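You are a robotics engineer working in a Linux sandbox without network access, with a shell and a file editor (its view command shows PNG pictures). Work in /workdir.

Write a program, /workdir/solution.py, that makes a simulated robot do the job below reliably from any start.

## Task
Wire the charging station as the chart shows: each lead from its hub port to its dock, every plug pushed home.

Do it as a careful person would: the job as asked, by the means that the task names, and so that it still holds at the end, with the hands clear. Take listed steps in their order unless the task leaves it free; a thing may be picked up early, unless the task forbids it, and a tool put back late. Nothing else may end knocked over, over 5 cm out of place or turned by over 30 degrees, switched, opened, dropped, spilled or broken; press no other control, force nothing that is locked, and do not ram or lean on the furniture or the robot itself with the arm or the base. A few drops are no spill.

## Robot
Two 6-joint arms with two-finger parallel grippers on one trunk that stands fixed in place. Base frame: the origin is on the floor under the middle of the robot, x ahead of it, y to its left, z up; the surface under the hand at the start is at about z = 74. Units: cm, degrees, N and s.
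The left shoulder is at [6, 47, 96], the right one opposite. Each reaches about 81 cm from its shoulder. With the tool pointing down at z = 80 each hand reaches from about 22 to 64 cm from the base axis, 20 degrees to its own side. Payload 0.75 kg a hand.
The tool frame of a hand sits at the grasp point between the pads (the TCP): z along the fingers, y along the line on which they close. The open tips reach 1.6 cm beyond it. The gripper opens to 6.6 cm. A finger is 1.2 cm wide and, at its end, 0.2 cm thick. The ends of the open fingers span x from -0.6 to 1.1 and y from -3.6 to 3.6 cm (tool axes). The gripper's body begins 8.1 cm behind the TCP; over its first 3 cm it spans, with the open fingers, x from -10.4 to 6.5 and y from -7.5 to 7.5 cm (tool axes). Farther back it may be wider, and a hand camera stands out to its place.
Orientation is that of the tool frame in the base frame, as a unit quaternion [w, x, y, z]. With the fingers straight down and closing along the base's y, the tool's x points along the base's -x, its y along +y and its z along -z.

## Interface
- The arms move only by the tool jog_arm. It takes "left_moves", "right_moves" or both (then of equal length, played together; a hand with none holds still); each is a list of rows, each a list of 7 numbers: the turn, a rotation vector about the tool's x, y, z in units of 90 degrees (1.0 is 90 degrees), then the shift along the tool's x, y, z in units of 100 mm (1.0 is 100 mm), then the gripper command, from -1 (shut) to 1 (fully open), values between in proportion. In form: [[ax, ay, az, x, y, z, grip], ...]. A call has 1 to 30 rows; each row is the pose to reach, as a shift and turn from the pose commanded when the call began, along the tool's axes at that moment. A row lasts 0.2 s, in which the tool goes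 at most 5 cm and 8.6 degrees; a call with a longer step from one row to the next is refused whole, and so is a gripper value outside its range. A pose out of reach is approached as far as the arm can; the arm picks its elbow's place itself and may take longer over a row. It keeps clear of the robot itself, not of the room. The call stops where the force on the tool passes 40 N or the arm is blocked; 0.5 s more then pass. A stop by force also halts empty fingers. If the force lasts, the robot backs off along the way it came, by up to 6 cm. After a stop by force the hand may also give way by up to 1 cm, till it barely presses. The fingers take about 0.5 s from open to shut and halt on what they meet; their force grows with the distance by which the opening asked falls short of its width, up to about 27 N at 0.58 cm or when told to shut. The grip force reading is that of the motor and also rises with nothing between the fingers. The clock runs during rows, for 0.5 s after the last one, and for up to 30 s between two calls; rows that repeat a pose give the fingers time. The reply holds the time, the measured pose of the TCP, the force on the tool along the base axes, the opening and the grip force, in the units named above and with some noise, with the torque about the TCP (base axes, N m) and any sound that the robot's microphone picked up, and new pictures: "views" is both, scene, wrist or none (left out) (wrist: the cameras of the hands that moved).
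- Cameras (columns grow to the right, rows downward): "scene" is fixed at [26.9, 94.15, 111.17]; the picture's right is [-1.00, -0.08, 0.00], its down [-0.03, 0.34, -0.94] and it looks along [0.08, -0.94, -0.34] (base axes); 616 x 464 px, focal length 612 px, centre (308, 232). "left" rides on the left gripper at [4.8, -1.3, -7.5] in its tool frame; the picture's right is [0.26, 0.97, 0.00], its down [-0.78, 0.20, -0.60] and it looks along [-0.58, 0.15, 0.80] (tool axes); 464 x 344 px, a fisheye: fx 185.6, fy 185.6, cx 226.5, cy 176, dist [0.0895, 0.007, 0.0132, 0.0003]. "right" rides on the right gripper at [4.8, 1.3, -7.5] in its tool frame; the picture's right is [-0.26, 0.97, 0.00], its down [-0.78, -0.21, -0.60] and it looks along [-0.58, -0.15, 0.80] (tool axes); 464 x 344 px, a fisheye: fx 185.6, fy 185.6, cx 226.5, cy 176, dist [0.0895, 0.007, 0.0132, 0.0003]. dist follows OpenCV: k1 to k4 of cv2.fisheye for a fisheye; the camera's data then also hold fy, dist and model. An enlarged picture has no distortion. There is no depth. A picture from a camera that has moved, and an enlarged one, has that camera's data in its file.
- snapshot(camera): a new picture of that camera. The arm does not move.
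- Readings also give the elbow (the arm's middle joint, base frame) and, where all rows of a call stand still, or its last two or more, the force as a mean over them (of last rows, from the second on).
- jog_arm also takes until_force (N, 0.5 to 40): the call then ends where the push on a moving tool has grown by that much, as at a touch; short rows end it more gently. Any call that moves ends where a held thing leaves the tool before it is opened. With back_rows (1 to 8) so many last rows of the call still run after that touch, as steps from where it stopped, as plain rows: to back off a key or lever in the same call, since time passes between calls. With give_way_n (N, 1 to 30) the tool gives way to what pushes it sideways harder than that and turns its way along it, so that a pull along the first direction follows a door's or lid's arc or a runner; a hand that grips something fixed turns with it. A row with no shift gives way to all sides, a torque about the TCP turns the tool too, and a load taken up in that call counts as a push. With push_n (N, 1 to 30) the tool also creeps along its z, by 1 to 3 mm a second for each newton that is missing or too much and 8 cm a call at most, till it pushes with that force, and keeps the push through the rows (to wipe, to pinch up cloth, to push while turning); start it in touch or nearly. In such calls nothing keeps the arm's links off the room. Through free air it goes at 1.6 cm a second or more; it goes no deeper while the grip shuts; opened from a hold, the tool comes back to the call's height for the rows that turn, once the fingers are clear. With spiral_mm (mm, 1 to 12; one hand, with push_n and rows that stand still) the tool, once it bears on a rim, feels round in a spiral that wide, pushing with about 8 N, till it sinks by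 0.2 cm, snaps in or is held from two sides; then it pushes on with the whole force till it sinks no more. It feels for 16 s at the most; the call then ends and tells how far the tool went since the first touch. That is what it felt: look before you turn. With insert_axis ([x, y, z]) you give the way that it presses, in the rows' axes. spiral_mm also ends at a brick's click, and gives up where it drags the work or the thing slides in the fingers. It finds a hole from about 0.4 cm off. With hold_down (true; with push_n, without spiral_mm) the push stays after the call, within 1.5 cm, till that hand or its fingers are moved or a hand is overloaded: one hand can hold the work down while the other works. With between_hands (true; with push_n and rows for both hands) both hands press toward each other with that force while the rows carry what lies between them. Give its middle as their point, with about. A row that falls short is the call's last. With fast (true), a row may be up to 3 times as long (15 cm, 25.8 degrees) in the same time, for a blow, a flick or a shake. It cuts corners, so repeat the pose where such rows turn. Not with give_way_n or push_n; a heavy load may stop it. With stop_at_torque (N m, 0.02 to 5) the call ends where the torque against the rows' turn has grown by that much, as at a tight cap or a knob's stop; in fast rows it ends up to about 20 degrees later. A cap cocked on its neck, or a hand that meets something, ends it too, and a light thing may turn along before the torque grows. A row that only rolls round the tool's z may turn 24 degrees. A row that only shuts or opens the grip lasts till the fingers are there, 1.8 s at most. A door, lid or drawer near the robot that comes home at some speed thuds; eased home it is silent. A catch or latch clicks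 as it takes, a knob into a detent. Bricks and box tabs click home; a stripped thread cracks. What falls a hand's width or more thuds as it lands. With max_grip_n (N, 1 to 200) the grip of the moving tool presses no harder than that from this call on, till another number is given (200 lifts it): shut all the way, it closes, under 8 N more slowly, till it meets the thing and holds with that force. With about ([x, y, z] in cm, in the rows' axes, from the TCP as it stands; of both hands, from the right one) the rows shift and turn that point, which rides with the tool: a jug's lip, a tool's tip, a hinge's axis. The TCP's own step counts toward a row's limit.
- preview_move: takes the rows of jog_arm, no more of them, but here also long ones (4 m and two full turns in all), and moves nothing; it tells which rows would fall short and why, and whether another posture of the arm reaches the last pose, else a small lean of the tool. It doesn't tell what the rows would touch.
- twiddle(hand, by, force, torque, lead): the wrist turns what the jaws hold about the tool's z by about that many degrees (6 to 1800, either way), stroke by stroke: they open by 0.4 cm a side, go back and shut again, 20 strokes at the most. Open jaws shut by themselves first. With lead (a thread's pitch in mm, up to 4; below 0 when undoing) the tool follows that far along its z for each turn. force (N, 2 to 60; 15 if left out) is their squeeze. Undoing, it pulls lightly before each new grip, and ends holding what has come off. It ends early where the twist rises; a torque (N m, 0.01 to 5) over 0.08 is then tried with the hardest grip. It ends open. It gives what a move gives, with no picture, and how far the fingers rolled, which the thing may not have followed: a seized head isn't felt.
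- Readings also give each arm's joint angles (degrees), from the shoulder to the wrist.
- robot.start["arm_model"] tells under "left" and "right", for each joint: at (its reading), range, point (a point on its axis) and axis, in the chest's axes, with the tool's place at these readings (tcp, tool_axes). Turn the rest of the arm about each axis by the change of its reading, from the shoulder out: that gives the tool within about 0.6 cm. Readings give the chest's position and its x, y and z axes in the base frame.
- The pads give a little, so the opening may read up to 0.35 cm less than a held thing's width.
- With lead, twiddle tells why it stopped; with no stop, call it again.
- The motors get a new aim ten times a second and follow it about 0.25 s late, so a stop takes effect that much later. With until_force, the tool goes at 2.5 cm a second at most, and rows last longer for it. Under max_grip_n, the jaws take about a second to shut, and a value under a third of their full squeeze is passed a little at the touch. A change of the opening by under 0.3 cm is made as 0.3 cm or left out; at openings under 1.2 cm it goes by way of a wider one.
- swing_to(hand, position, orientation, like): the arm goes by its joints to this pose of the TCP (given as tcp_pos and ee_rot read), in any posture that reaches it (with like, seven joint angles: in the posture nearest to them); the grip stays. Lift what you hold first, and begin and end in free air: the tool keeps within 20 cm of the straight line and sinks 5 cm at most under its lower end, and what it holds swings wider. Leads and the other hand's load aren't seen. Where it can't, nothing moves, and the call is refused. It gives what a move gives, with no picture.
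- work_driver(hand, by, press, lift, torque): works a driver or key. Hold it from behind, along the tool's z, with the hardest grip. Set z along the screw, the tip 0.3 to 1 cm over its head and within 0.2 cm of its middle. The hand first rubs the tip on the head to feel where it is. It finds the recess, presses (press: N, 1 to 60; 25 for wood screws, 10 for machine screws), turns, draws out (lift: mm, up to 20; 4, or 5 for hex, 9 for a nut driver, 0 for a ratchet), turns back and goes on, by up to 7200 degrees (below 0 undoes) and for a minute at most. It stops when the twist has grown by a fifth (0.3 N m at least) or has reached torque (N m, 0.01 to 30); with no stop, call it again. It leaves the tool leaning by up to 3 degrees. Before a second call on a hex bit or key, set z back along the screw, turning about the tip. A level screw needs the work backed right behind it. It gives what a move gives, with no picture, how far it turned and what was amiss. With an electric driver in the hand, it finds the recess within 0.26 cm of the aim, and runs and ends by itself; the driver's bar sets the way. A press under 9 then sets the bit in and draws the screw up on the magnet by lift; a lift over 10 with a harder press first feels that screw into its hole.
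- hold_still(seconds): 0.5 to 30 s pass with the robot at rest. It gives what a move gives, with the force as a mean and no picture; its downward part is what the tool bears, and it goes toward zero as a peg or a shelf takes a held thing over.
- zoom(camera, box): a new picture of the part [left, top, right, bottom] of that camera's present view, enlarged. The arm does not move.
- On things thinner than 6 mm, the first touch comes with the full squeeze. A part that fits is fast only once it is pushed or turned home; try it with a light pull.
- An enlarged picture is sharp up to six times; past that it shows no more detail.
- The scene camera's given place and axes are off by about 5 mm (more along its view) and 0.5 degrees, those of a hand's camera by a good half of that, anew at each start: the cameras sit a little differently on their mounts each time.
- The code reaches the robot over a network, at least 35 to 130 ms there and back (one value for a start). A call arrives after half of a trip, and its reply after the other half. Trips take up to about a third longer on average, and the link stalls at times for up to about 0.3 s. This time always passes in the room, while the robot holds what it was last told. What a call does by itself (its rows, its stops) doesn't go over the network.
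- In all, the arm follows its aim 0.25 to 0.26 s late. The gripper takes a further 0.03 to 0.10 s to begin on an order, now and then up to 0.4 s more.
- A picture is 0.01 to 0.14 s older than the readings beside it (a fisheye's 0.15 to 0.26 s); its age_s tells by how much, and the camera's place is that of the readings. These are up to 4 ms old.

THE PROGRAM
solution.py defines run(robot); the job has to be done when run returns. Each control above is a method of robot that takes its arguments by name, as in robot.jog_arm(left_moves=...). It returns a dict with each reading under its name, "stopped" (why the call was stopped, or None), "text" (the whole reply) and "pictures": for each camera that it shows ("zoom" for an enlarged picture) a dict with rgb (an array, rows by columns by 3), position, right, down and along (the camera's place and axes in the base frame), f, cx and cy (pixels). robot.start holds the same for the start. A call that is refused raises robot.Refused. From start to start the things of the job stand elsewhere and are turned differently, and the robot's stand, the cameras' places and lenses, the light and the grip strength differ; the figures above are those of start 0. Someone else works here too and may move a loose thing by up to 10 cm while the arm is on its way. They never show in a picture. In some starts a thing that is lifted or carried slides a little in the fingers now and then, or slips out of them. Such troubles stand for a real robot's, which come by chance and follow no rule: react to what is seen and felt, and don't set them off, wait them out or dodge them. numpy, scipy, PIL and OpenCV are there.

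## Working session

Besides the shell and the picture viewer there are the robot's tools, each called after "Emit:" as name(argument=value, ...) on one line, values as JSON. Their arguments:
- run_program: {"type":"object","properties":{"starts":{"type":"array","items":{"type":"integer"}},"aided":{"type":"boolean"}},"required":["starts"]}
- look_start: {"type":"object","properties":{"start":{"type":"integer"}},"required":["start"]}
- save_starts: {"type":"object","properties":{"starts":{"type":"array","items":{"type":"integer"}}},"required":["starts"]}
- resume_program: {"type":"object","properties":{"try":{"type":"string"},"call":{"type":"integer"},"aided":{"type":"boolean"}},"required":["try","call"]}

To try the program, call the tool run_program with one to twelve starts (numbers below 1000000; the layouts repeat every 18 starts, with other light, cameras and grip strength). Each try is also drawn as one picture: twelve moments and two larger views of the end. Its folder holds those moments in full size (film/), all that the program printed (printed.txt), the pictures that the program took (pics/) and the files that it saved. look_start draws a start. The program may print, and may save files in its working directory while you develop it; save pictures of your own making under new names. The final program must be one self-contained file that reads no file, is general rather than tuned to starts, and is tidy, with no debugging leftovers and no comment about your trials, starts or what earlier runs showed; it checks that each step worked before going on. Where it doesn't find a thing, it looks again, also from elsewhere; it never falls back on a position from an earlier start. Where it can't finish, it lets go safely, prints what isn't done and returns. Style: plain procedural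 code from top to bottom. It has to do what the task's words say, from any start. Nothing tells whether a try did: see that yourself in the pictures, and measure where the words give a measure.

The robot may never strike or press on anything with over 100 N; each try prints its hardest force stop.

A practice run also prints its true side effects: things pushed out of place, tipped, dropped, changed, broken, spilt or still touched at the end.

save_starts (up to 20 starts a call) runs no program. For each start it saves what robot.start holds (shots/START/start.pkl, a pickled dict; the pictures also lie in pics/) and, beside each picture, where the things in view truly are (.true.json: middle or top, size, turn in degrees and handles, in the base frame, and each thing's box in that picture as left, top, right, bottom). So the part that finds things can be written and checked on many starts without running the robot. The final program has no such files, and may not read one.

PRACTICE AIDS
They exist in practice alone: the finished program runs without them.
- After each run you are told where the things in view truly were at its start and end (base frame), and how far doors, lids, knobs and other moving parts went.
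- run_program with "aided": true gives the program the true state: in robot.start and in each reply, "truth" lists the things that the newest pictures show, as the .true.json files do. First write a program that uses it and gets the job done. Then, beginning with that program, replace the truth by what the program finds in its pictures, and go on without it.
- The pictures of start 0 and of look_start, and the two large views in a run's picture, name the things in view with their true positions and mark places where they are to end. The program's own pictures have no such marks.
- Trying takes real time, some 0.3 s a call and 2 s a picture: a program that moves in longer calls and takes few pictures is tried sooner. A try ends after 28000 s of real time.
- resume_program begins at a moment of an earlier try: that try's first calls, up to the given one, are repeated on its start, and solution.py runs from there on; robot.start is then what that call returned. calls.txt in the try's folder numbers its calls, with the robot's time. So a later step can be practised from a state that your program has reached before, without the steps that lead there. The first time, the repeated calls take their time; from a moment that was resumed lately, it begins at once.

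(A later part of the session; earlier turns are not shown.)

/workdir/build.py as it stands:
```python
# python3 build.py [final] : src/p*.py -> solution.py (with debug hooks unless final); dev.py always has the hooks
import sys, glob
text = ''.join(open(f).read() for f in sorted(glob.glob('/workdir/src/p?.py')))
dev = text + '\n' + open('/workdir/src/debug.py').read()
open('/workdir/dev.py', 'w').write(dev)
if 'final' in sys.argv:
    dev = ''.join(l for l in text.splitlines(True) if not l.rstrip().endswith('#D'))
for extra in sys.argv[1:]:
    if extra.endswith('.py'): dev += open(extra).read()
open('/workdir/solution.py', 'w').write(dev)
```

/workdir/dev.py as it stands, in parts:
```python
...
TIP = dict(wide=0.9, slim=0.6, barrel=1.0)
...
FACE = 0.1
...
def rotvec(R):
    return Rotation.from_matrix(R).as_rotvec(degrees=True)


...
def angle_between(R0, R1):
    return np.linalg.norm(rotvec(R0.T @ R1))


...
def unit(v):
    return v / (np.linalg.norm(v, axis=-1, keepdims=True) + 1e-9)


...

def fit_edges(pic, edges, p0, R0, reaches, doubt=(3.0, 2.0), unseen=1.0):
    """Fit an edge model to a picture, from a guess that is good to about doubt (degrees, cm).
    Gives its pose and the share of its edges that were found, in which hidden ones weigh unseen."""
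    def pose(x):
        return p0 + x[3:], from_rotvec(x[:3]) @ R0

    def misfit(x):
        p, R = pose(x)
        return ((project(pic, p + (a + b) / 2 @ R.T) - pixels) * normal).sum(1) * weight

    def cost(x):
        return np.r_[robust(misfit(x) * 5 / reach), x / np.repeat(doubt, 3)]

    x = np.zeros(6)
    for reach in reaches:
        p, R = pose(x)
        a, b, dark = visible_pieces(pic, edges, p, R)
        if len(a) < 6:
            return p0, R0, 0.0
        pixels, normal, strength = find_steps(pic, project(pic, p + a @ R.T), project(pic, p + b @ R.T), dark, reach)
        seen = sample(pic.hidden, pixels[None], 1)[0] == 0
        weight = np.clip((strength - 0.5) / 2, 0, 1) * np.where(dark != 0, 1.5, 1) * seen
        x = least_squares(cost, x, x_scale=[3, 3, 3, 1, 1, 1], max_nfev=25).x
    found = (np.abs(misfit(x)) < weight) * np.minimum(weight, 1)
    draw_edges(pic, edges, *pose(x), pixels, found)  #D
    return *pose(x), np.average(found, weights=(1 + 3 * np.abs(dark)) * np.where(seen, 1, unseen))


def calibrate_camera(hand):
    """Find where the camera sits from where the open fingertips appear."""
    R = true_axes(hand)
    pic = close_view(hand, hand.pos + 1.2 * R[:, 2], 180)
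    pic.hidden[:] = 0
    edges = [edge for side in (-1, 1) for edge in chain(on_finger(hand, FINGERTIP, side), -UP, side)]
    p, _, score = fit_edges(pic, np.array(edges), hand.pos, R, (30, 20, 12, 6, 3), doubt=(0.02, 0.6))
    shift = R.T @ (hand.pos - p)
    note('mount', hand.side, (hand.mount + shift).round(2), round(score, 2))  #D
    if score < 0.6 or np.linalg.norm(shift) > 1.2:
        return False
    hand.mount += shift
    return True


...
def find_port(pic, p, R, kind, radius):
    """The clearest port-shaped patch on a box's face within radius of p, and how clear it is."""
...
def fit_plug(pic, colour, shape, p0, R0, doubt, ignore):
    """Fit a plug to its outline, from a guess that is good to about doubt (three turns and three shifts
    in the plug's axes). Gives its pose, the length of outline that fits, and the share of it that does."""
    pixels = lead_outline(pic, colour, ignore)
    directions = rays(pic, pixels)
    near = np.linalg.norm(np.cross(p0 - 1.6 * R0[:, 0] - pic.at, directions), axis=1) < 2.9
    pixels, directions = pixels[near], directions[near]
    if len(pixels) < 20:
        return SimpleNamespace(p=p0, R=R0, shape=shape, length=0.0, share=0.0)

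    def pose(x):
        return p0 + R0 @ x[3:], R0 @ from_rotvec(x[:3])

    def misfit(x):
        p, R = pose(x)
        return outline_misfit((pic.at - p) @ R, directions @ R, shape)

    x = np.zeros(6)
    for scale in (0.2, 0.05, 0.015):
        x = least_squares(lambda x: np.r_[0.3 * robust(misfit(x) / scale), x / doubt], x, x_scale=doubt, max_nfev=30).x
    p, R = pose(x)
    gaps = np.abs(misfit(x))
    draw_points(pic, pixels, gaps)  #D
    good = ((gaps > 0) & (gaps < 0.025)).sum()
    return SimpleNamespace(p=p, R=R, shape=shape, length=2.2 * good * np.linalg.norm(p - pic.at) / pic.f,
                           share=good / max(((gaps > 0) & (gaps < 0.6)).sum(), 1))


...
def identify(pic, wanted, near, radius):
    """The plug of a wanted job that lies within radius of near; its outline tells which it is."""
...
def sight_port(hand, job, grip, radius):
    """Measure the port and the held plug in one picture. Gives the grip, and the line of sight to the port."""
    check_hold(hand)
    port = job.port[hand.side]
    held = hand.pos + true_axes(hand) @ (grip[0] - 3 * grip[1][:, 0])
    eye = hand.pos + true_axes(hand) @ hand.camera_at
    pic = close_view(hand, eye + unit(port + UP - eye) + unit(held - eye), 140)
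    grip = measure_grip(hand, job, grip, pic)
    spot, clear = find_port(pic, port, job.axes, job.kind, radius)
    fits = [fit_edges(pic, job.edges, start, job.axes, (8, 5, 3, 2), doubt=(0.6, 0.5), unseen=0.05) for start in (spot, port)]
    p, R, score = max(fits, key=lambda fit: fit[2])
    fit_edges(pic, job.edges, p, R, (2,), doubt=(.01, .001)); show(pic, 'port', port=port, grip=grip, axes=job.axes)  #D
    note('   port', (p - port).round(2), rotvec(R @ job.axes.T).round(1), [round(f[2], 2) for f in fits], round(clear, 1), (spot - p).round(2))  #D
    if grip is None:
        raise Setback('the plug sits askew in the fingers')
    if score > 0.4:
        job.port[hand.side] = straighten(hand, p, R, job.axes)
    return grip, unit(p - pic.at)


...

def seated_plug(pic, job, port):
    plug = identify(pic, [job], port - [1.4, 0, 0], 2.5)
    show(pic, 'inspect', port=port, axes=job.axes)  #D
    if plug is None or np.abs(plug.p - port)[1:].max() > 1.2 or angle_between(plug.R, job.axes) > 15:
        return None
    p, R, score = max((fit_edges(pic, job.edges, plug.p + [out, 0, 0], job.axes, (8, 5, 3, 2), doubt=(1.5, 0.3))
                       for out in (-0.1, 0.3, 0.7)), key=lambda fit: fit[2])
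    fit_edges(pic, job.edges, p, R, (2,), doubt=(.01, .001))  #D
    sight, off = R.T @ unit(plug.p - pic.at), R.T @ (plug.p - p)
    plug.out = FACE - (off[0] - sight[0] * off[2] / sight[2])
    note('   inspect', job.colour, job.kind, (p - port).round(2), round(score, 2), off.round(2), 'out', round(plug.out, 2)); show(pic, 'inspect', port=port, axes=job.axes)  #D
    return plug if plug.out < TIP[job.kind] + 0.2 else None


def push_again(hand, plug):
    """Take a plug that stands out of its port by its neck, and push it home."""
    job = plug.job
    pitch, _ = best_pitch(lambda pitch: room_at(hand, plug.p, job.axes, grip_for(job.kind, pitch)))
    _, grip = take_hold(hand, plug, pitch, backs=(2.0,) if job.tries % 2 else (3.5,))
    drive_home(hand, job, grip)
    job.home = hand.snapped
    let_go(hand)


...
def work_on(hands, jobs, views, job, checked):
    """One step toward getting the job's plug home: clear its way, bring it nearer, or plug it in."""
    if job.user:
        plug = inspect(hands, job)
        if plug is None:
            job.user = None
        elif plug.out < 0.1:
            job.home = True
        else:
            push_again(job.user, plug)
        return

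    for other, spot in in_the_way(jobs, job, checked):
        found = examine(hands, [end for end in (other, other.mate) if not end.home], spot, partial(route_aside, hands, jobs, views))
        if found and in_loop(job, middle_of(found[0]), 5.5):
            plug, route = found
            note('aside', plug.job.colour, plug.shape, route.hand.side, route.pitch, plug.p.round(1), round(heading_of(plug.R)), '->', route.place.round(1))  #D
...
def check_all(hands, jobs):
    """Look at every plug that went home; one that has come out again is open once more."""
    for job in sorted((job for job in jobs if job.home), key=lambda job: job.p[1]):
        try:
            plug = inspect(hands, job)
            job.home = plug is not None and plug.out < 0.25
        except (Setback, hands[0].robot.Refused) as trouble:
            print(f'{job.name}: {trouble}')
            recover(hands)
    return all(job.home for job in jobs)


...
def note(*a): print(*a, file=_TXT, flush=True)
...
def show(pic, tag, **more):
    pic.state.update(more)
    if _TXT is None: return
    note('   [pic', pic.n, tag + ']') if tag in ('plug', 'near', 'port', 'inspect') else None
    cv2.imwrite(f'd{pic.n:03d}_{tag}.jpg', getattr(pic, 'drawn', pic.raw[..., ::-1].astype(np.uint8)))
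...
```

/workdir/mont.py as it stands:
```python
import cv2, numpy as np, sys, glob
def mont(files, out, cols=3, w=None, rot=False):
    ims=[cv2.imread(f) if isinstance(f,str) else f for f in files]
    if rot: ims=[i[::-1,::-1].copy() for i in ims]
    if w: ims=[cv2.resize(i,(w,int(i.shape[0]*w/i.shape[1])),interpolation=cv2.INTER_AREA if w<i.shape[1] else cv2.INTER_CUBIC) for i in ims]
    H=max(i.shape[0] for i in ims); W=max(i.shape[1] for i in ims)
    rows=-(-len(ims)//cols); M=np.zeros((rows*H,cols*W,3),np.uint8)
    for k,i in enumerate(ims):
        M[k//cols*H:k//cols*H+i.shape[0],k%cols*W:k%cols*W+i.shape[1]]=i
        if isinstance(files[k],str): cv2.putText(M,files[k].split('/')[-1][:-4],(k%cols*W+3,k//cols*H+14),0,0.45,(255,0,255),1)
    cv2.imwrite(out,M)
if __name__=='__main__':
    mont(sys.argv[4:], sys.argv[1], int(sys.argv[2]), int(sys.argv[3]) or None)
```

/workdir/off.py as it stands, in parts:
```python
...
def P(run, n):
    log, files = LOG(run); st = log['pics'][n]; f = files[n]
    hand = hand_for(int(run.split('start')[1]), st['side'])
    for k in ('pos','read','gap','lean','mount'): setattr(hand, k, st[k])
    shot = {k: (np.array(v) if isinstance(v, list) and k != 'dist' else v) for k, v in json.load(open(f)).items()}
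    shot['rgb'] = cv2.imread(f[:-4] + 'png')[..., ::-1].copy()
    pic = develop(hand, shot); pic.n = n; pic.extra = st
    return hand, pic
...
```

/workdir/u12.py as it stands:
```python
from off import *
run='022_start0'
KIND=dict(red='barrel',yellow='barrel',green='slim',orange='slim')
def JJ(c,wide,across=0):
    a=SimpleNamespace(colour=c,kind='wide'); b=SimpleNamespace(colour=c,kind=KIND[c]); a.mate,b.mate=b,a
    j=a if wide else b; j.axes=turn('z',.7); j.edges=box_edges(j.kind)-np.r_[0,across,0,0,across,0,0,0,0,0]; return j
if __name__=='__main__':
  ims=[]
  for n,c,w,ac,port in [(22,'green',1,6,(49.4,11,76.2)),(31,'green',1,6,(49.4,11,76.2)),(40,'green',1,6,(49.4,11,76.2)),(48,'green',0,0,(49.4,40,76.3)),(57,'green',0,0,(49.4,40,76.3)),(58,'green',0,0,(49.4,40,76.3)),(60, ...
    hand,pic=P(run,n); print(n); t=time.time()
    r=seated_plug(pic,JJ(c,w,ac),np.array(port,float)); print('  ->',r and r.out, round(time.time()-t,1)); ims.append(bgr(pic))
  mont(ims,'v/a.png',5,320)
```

View /workdir/v/a.png

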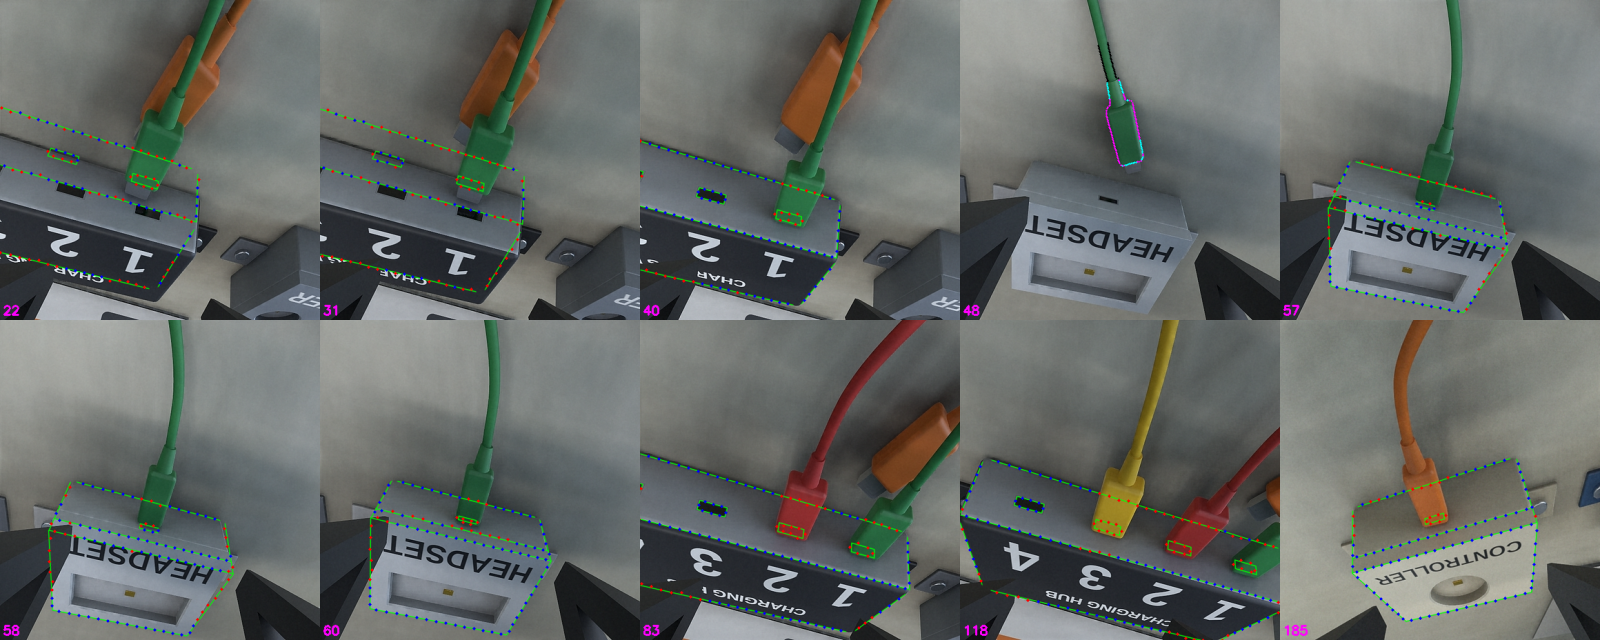

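```bash
cd /workdir && cat > ed.py <<'E'
def sub(f,a,b,n=1):
    f='/workdir/src/'+f+'.py' if '/' not in f else f
    s=open(f).read(); assert s.count(a)>=1,(f,a); assert n!=1 or s.count(a)==1,('many',f,a); open(f,'w').write(s.replace(a,b))
def between(f,a,b,new):
    f='/workdir/src/'+f+'.py'; s=open(f).read(); i=s.index(a); j=s.index(b,i+1) if b else len(s); open(f,'w').write(s[:i]+new+s[j:])
E
python3 - <<'E'
from ed import *
sub('p2',"doubt=(3.0, 2.0), unseen=1.0):","doubt=(3, 3, 3, 2, 2, 2), unseen=1.0):")
sub('p2',"good to about doubt (degrees, cm).","good to about doubt (three turns, three shifts).")
sub('p2',"x / np.repeat(doubt, 3)]","x / doubt]")
sub('p2',"doubt=(0.02, 0.6))","doubt=[0.02] * 3 + [0.6] * 3)")
sub('p5',"doubt=(0.6, 0.5), unseen","doubt=[0.6] * 3 + [0.5] * 3, unseen")
sub('p5',"doubt=(.01, .001))","doubt=[.001] * 6)",0)
between('p5','def seated_plug','def push_again','''def seated_plug(pic, job, port):
    plug = identify(pic, [job], port - [1.4, 0, 0], 2.5)
    show(pic, 'inspect', port=port, axes=job.axes)  #D
    if plug is None or abs(plug.p[1] - port[1]) > 1.5 or abs(plug.p[2] - port[2]) > 0.9 or angle_between(plug.R, job.axes) > 15:
        return None
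    p, R, score = max((fit_edges(pic, job.edges, plug.p + [out, 0, 0], job.axes, (8, 5, 3, 2), (1.5, 1.5, 1.5, 0.3, 0.05, 0.03), 0.05)
                       for out in (-0.1, 0.25, 0.6)), key=lambda fit: fit[2])
    fit_edges(pic, job.edges, p, R, (2,), doubt=[.001] * 6)  #D
    sight, off = R.T @ unit(plug.p - pic.at), R.T @ (plug.p - p)
    plug.out = FACE - (off[0] - sight[0] * off[2] / sight[2])
    note('   inspect', job.colour, job.kind, (p - port).round(2), round(score, 2), off.round(2), 'out', round(plug.out, 2)); show(pic, 'inspect', port=port, axes=job.axes)  #D
    return plug if score > 0.4 and plug.out < TIP[job.kind] + 0.2 else None


''')
sub('p5',"job.home = hand.snapped\n    let_go","job.home = hand.snapped or plug.out < 0.15\n    let_go")
sub('p5',"""        elif plug.out < 0.1:
            job.home = True
""","")
sub('p5',"plug.out < 0.25","plug.out < 0.3")
E
python3 build.py; python3 u12.py | grep -v fits
cat > u13.py <<'E'
from off import *
from u12 import JJ
run='022_start0'
import re
for n,c,w,near in [(86,'red',0,(38.5,45,74.5)),(87,'red',0,(38.5,45,74)),(91,'red',0,(38,45,74)),(95,'red',0,(37.5,45,74)),(124,'yellow',0,(34,-31,74.6)),(129,'yellow',0,(35,3.9,74.5)),(130,'yellow',0,(35.8,3.7,74.4)),(156,'yellow',0,(36.5,5.8,73.6)),(159,'orange',1,(45,10,74.5)),(160,'orange',1,(45,10,74.5)),(167,'orange',1,(45,5,74.5)),(171,'orange',1,(45,5,74.5))]:
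    hand,pic=P(run,n); print(n); t=time.time(); r=identify(pic,[JJ(c,w)],np.array(near,float),5)
for n,c,w,ac,port in [(20,'green',1,6,(49.1,11,76.1)),(21,'green',1,6,(49.1,11,76.1)),(46,'green',0,0,(49.4,40,76.3)),(47,'green',0,0,(49.4,40,76.3)),(66,'red',1,2,(49.2,7,76.1)),(67,'red',1,2,(49.2,7,76.1)),(107,'yellow',1,-2,(49.2,3,76.1)),(108,'yellow',1,-2,(49.2,3,76.1)),(173,'orange',1,-6,(49.3,-1,76.1)),(182,'orange',0,0,(50,-30,76.4)),(183,'orange',0,0,(50.5,-29.5,76.6))]:
    hand,pic=P(run,n); job=JJ(c,w,ac); port=np.array(port,float)
    spot, clear = find_port(pic, port, job.axes, job.kind, 1.8)
    fits = [fit_edges(pic, job.edges, start, job.axes, (8, 5, 3, 2), doubt=[0.6] * 3 + [0.5] * 3, unseen=0.05) for start in (spot, port)]
    print(n,round(clear,1),[(f[0].round(2),rotvec(f[1]@job.axes.T).round(1),round(f[2],2)) for f in fits])
E
python3 u13.py
```

```text
22
  -> None 0.3
31
  -> None 0.4
40
   inspect green wide [ 0.08  0.77 -0.02] 0.87 [ 0.14  0.05 -0.09] out 0.06
  -> 0.05843589840668671 0.5
48
  -> None 0.4
57
   inspect green slim [ 0.09 -0.26  0.12] 0.65 [ 0.07  0.03 -0.04] out 0.05
  -> 0.05157876398279809 0.5
58
   inspect green slim [ 0.09 -0.28  0.13] 0.68 [ 0.07  0.02 -0.04] out 0.05
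  -> 0.05453846150573935 0.5
60
   inspect green slim [ 0.09 -0.28  0.14] 0.65 [ 0.05  0.01 -0.02] out 0.06
  -> 0.0617940625793608 0.5
83
   inspect red wide [ 0.06  0.78 -0.09] 0.8 [ 0.15  0.03 -0.06] out 0.01
  -> 0.010539370135324355 0.6
118
   inspect yellow wide [ 0.06  0.72 -0.11] 0.87 [ 0.12  0.05 -0.08] out 0.06
  -> 0.061316948548439304 0.6
185
   inspect orange slim [0.28 0.5  0.12] 0.86 [ 0.09  0.02 -0.05] out 0.06
  -> 0.06280721898058444 0.5
86
   fits 0.86 [('barrel', 10.6, 1.0), ('wide', 3.5, 0.33)] (array([38.81, 45.94, 74.07]), array([ 3.,  3., 76.]))
87
   fits 0.76 [('barrel', 7.7, 0.73), ('wide', 5.1, 0.45), ('wide on edge', 5.3, 0.52)] (array([39.14, 46.1 , 74.33]), array([ 1.,  2., 77.]))
91
   fits 0.74 [('barrel', 7.6, 0.72), ('wide', 4.8, 0.43), ('wide on edge', 5.1, 0.51)] (array([38.57, 46.27, 74.32]), array([ 1.,  2., 78.]))
95
   fits 0.73 [('barrel', 7.5, 0.69), ('wide', 2.9, 0.28), ('wide on edge', 5.2, 0.55)] (array([37.84, 46.39, 74.32]), array([ 1.,  2., 79.]))
124
   fits 0.86 [('barrel', 9.7, 1.0), ('wide', 3.9, 0.4)] (array([ 33.95, -31.93,  75.04]), array([  2.,  -4., -76.]))
129
   fits 0.78 [('barrel', 14.7, 0.94), ('wide', 6.0, 0.38)] (array([37.34,  4.03, 74.83]), array([-3.,  2.,  9.]))
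130
   fits 0.91 [('barrel', 1.1, 0.14), ('wide', 1.4, 0.19), ('wide on edge', 1.9, 0.22)] (array([36.83,  5.07, 75.78]), array([ 5.,  1., 12.]))
156
   fits 0.89 [('barrel', 1.8, 0.17), ('wide', 1.1, 0.11), ('wide on edge', 2.1, 0.22)] (array([37.32,  5.6 , 75.52]), array([-3.,  5., 14.]))
159
   fits 0.64 [('wide', 9.0, 1.0), ('slim', 4.3, 0.5)] (array([46.96, 10.86, 74.36]), array([  0.,   2., -25.]))
160
   fits 0.73 [('wide', 8.7, 1.0), ('slim', 5.0, 0.72)] (array([47.15, 10.97, 74.48]), array([ -0.,   1., -25.]))
167
   fits 0.66 [('wide', 7.8, 1.0), ('slim', 5.7, 0.91)] (array([46.24,  9.72, 74.56]), array([  1.,   5., -28.]))
171
   fits 0.69 [('wide', 7.5, 1.0), ('slim', 4.5, 0.76)] (array([46.21, 10.24, 74.5 ]), array([  1.,   6., -28.]))
20 16.9 [(array([49.69, 12.19, 76.14]), array([ 0.6, -0.7,  0.5]), 0.73), (array([49.97, 10.7 , 75.9 ]), array([ 0.9,  0.4, -0.8]), 0.42)]
21 15.8 [(array([49.72, 12.21, 76.14]), array([ 0.5, -0.2,  0.3]), 0.8), (array([49.59, 11.08, 76.  ]), array([ 0.3, -0.2, -0. ]), 0.41)]
46 15.0 [(array([49.45, 39.99, 76.5 ]), array([ 0.5, -0.1, -0.2]), 0.92), (array([49.84, 40.07, 76.25]), array([ 0.5,  2.4, -0.3]), 0.84)]
47 15.3 [(array([49.42, 39.98, 76.49]), array([0. , 0.1, 0.3]), 0.85), (array([49.59, 40.02, 76.37]), array([-0.2,  1.7,  0.1]), 0.86)]
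66 17.9 [(array([49.38,  7.23, 76.35]), array([-0.6, -0.5, -0.1]), 0.83), (array([49.55,  7.26, 76.1 ]), array([-0.5,  1.1,  0.3]), 0.36)]
67 15.9 [(array([49.46,  7.23, 76.34]), array([-0.3, -0.3,  0.2]), 0.75), (array([49.59,  7.25, 76.12]), array([-0.5,  1.2,  0.5]), 0.54)]
107 12.8 [(array([49.7 ,  3.99, 76.  ]), array([ 0.6, -0.2,  0.2]), 0.79), (array([49.05,  3.16, 76.14]), array([ 0.6,  0.2, -0.2]), 0.49)]
108 9.4 [(array([49.69,  4.  , 76.02]), array([0.5, 0. , 0.2]), 0.8), (array([49.12,  3.04, 76.13]), array([ 0.6,  0.1, -0.4]), 0.45)]
173 1.5 [(array([49.48,  0.2 , 76.83]), array([-0.1,  0.1,  0.1]), 0.37), (array([49.4 , -1.04, 76.03]), array([ 0.3, -0.6, -0.1]), 0.32)]
182 22.0 [(array([ 50.77, -28.9 ,  77.16]), array([ 0.8, -0.1, -0.2]), 0.91), (array([ 50.11, -30.15,  76.41]), array([ 0.6, -0. , -0.1]), 0.36)]
183 19.7 [(array([ 51.01, -29.01,  76.99]), array([-0.1, -1. ,  0.4]), 0.56), (array([ 50.51, -29.43,  76.46]), array([-0.1, -0.4, -0.1]), 0.42)]
```

```bash
cd /workdir && ls && wc -l src/*.py
```

```text
boxfit0.py
build.py
dev.py
dev1.py
e.py
e1.py
e10.py
e11.py
e12.py
e2.py
e3.py
e4.py
e5.py
e6.py
e7.py
e8.py
e9.py
ed.py
fits007.pkl
fits007b.pkl
kin0.py
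lay.py
lib0.py
m.py
mk0.sh
mk1.sh
mm.py
mont.py
off.py
pics
plugfit0.py
runs
shots
solution.py
src
src_v1
st14.py
st16.py
start0
t1.py
t10.py
t11.py
t12.py
t13.py
t2.py
t3.py
t4.py
t5.py
t6.py
t7.py
t8.py
t9.py
u1.py
u10.py
u11.py
u12.py
u13.py
u2.py
u3.py
u4.py
u5.py
u6.py
u7.py
u8.py
u9.py
v
   40 src/debug.py
  309 src/p1.py
  247 src/p2.py
  129 src/p3.py
  171 src/p4.py
  526 src/p5.py
 1422 total
```

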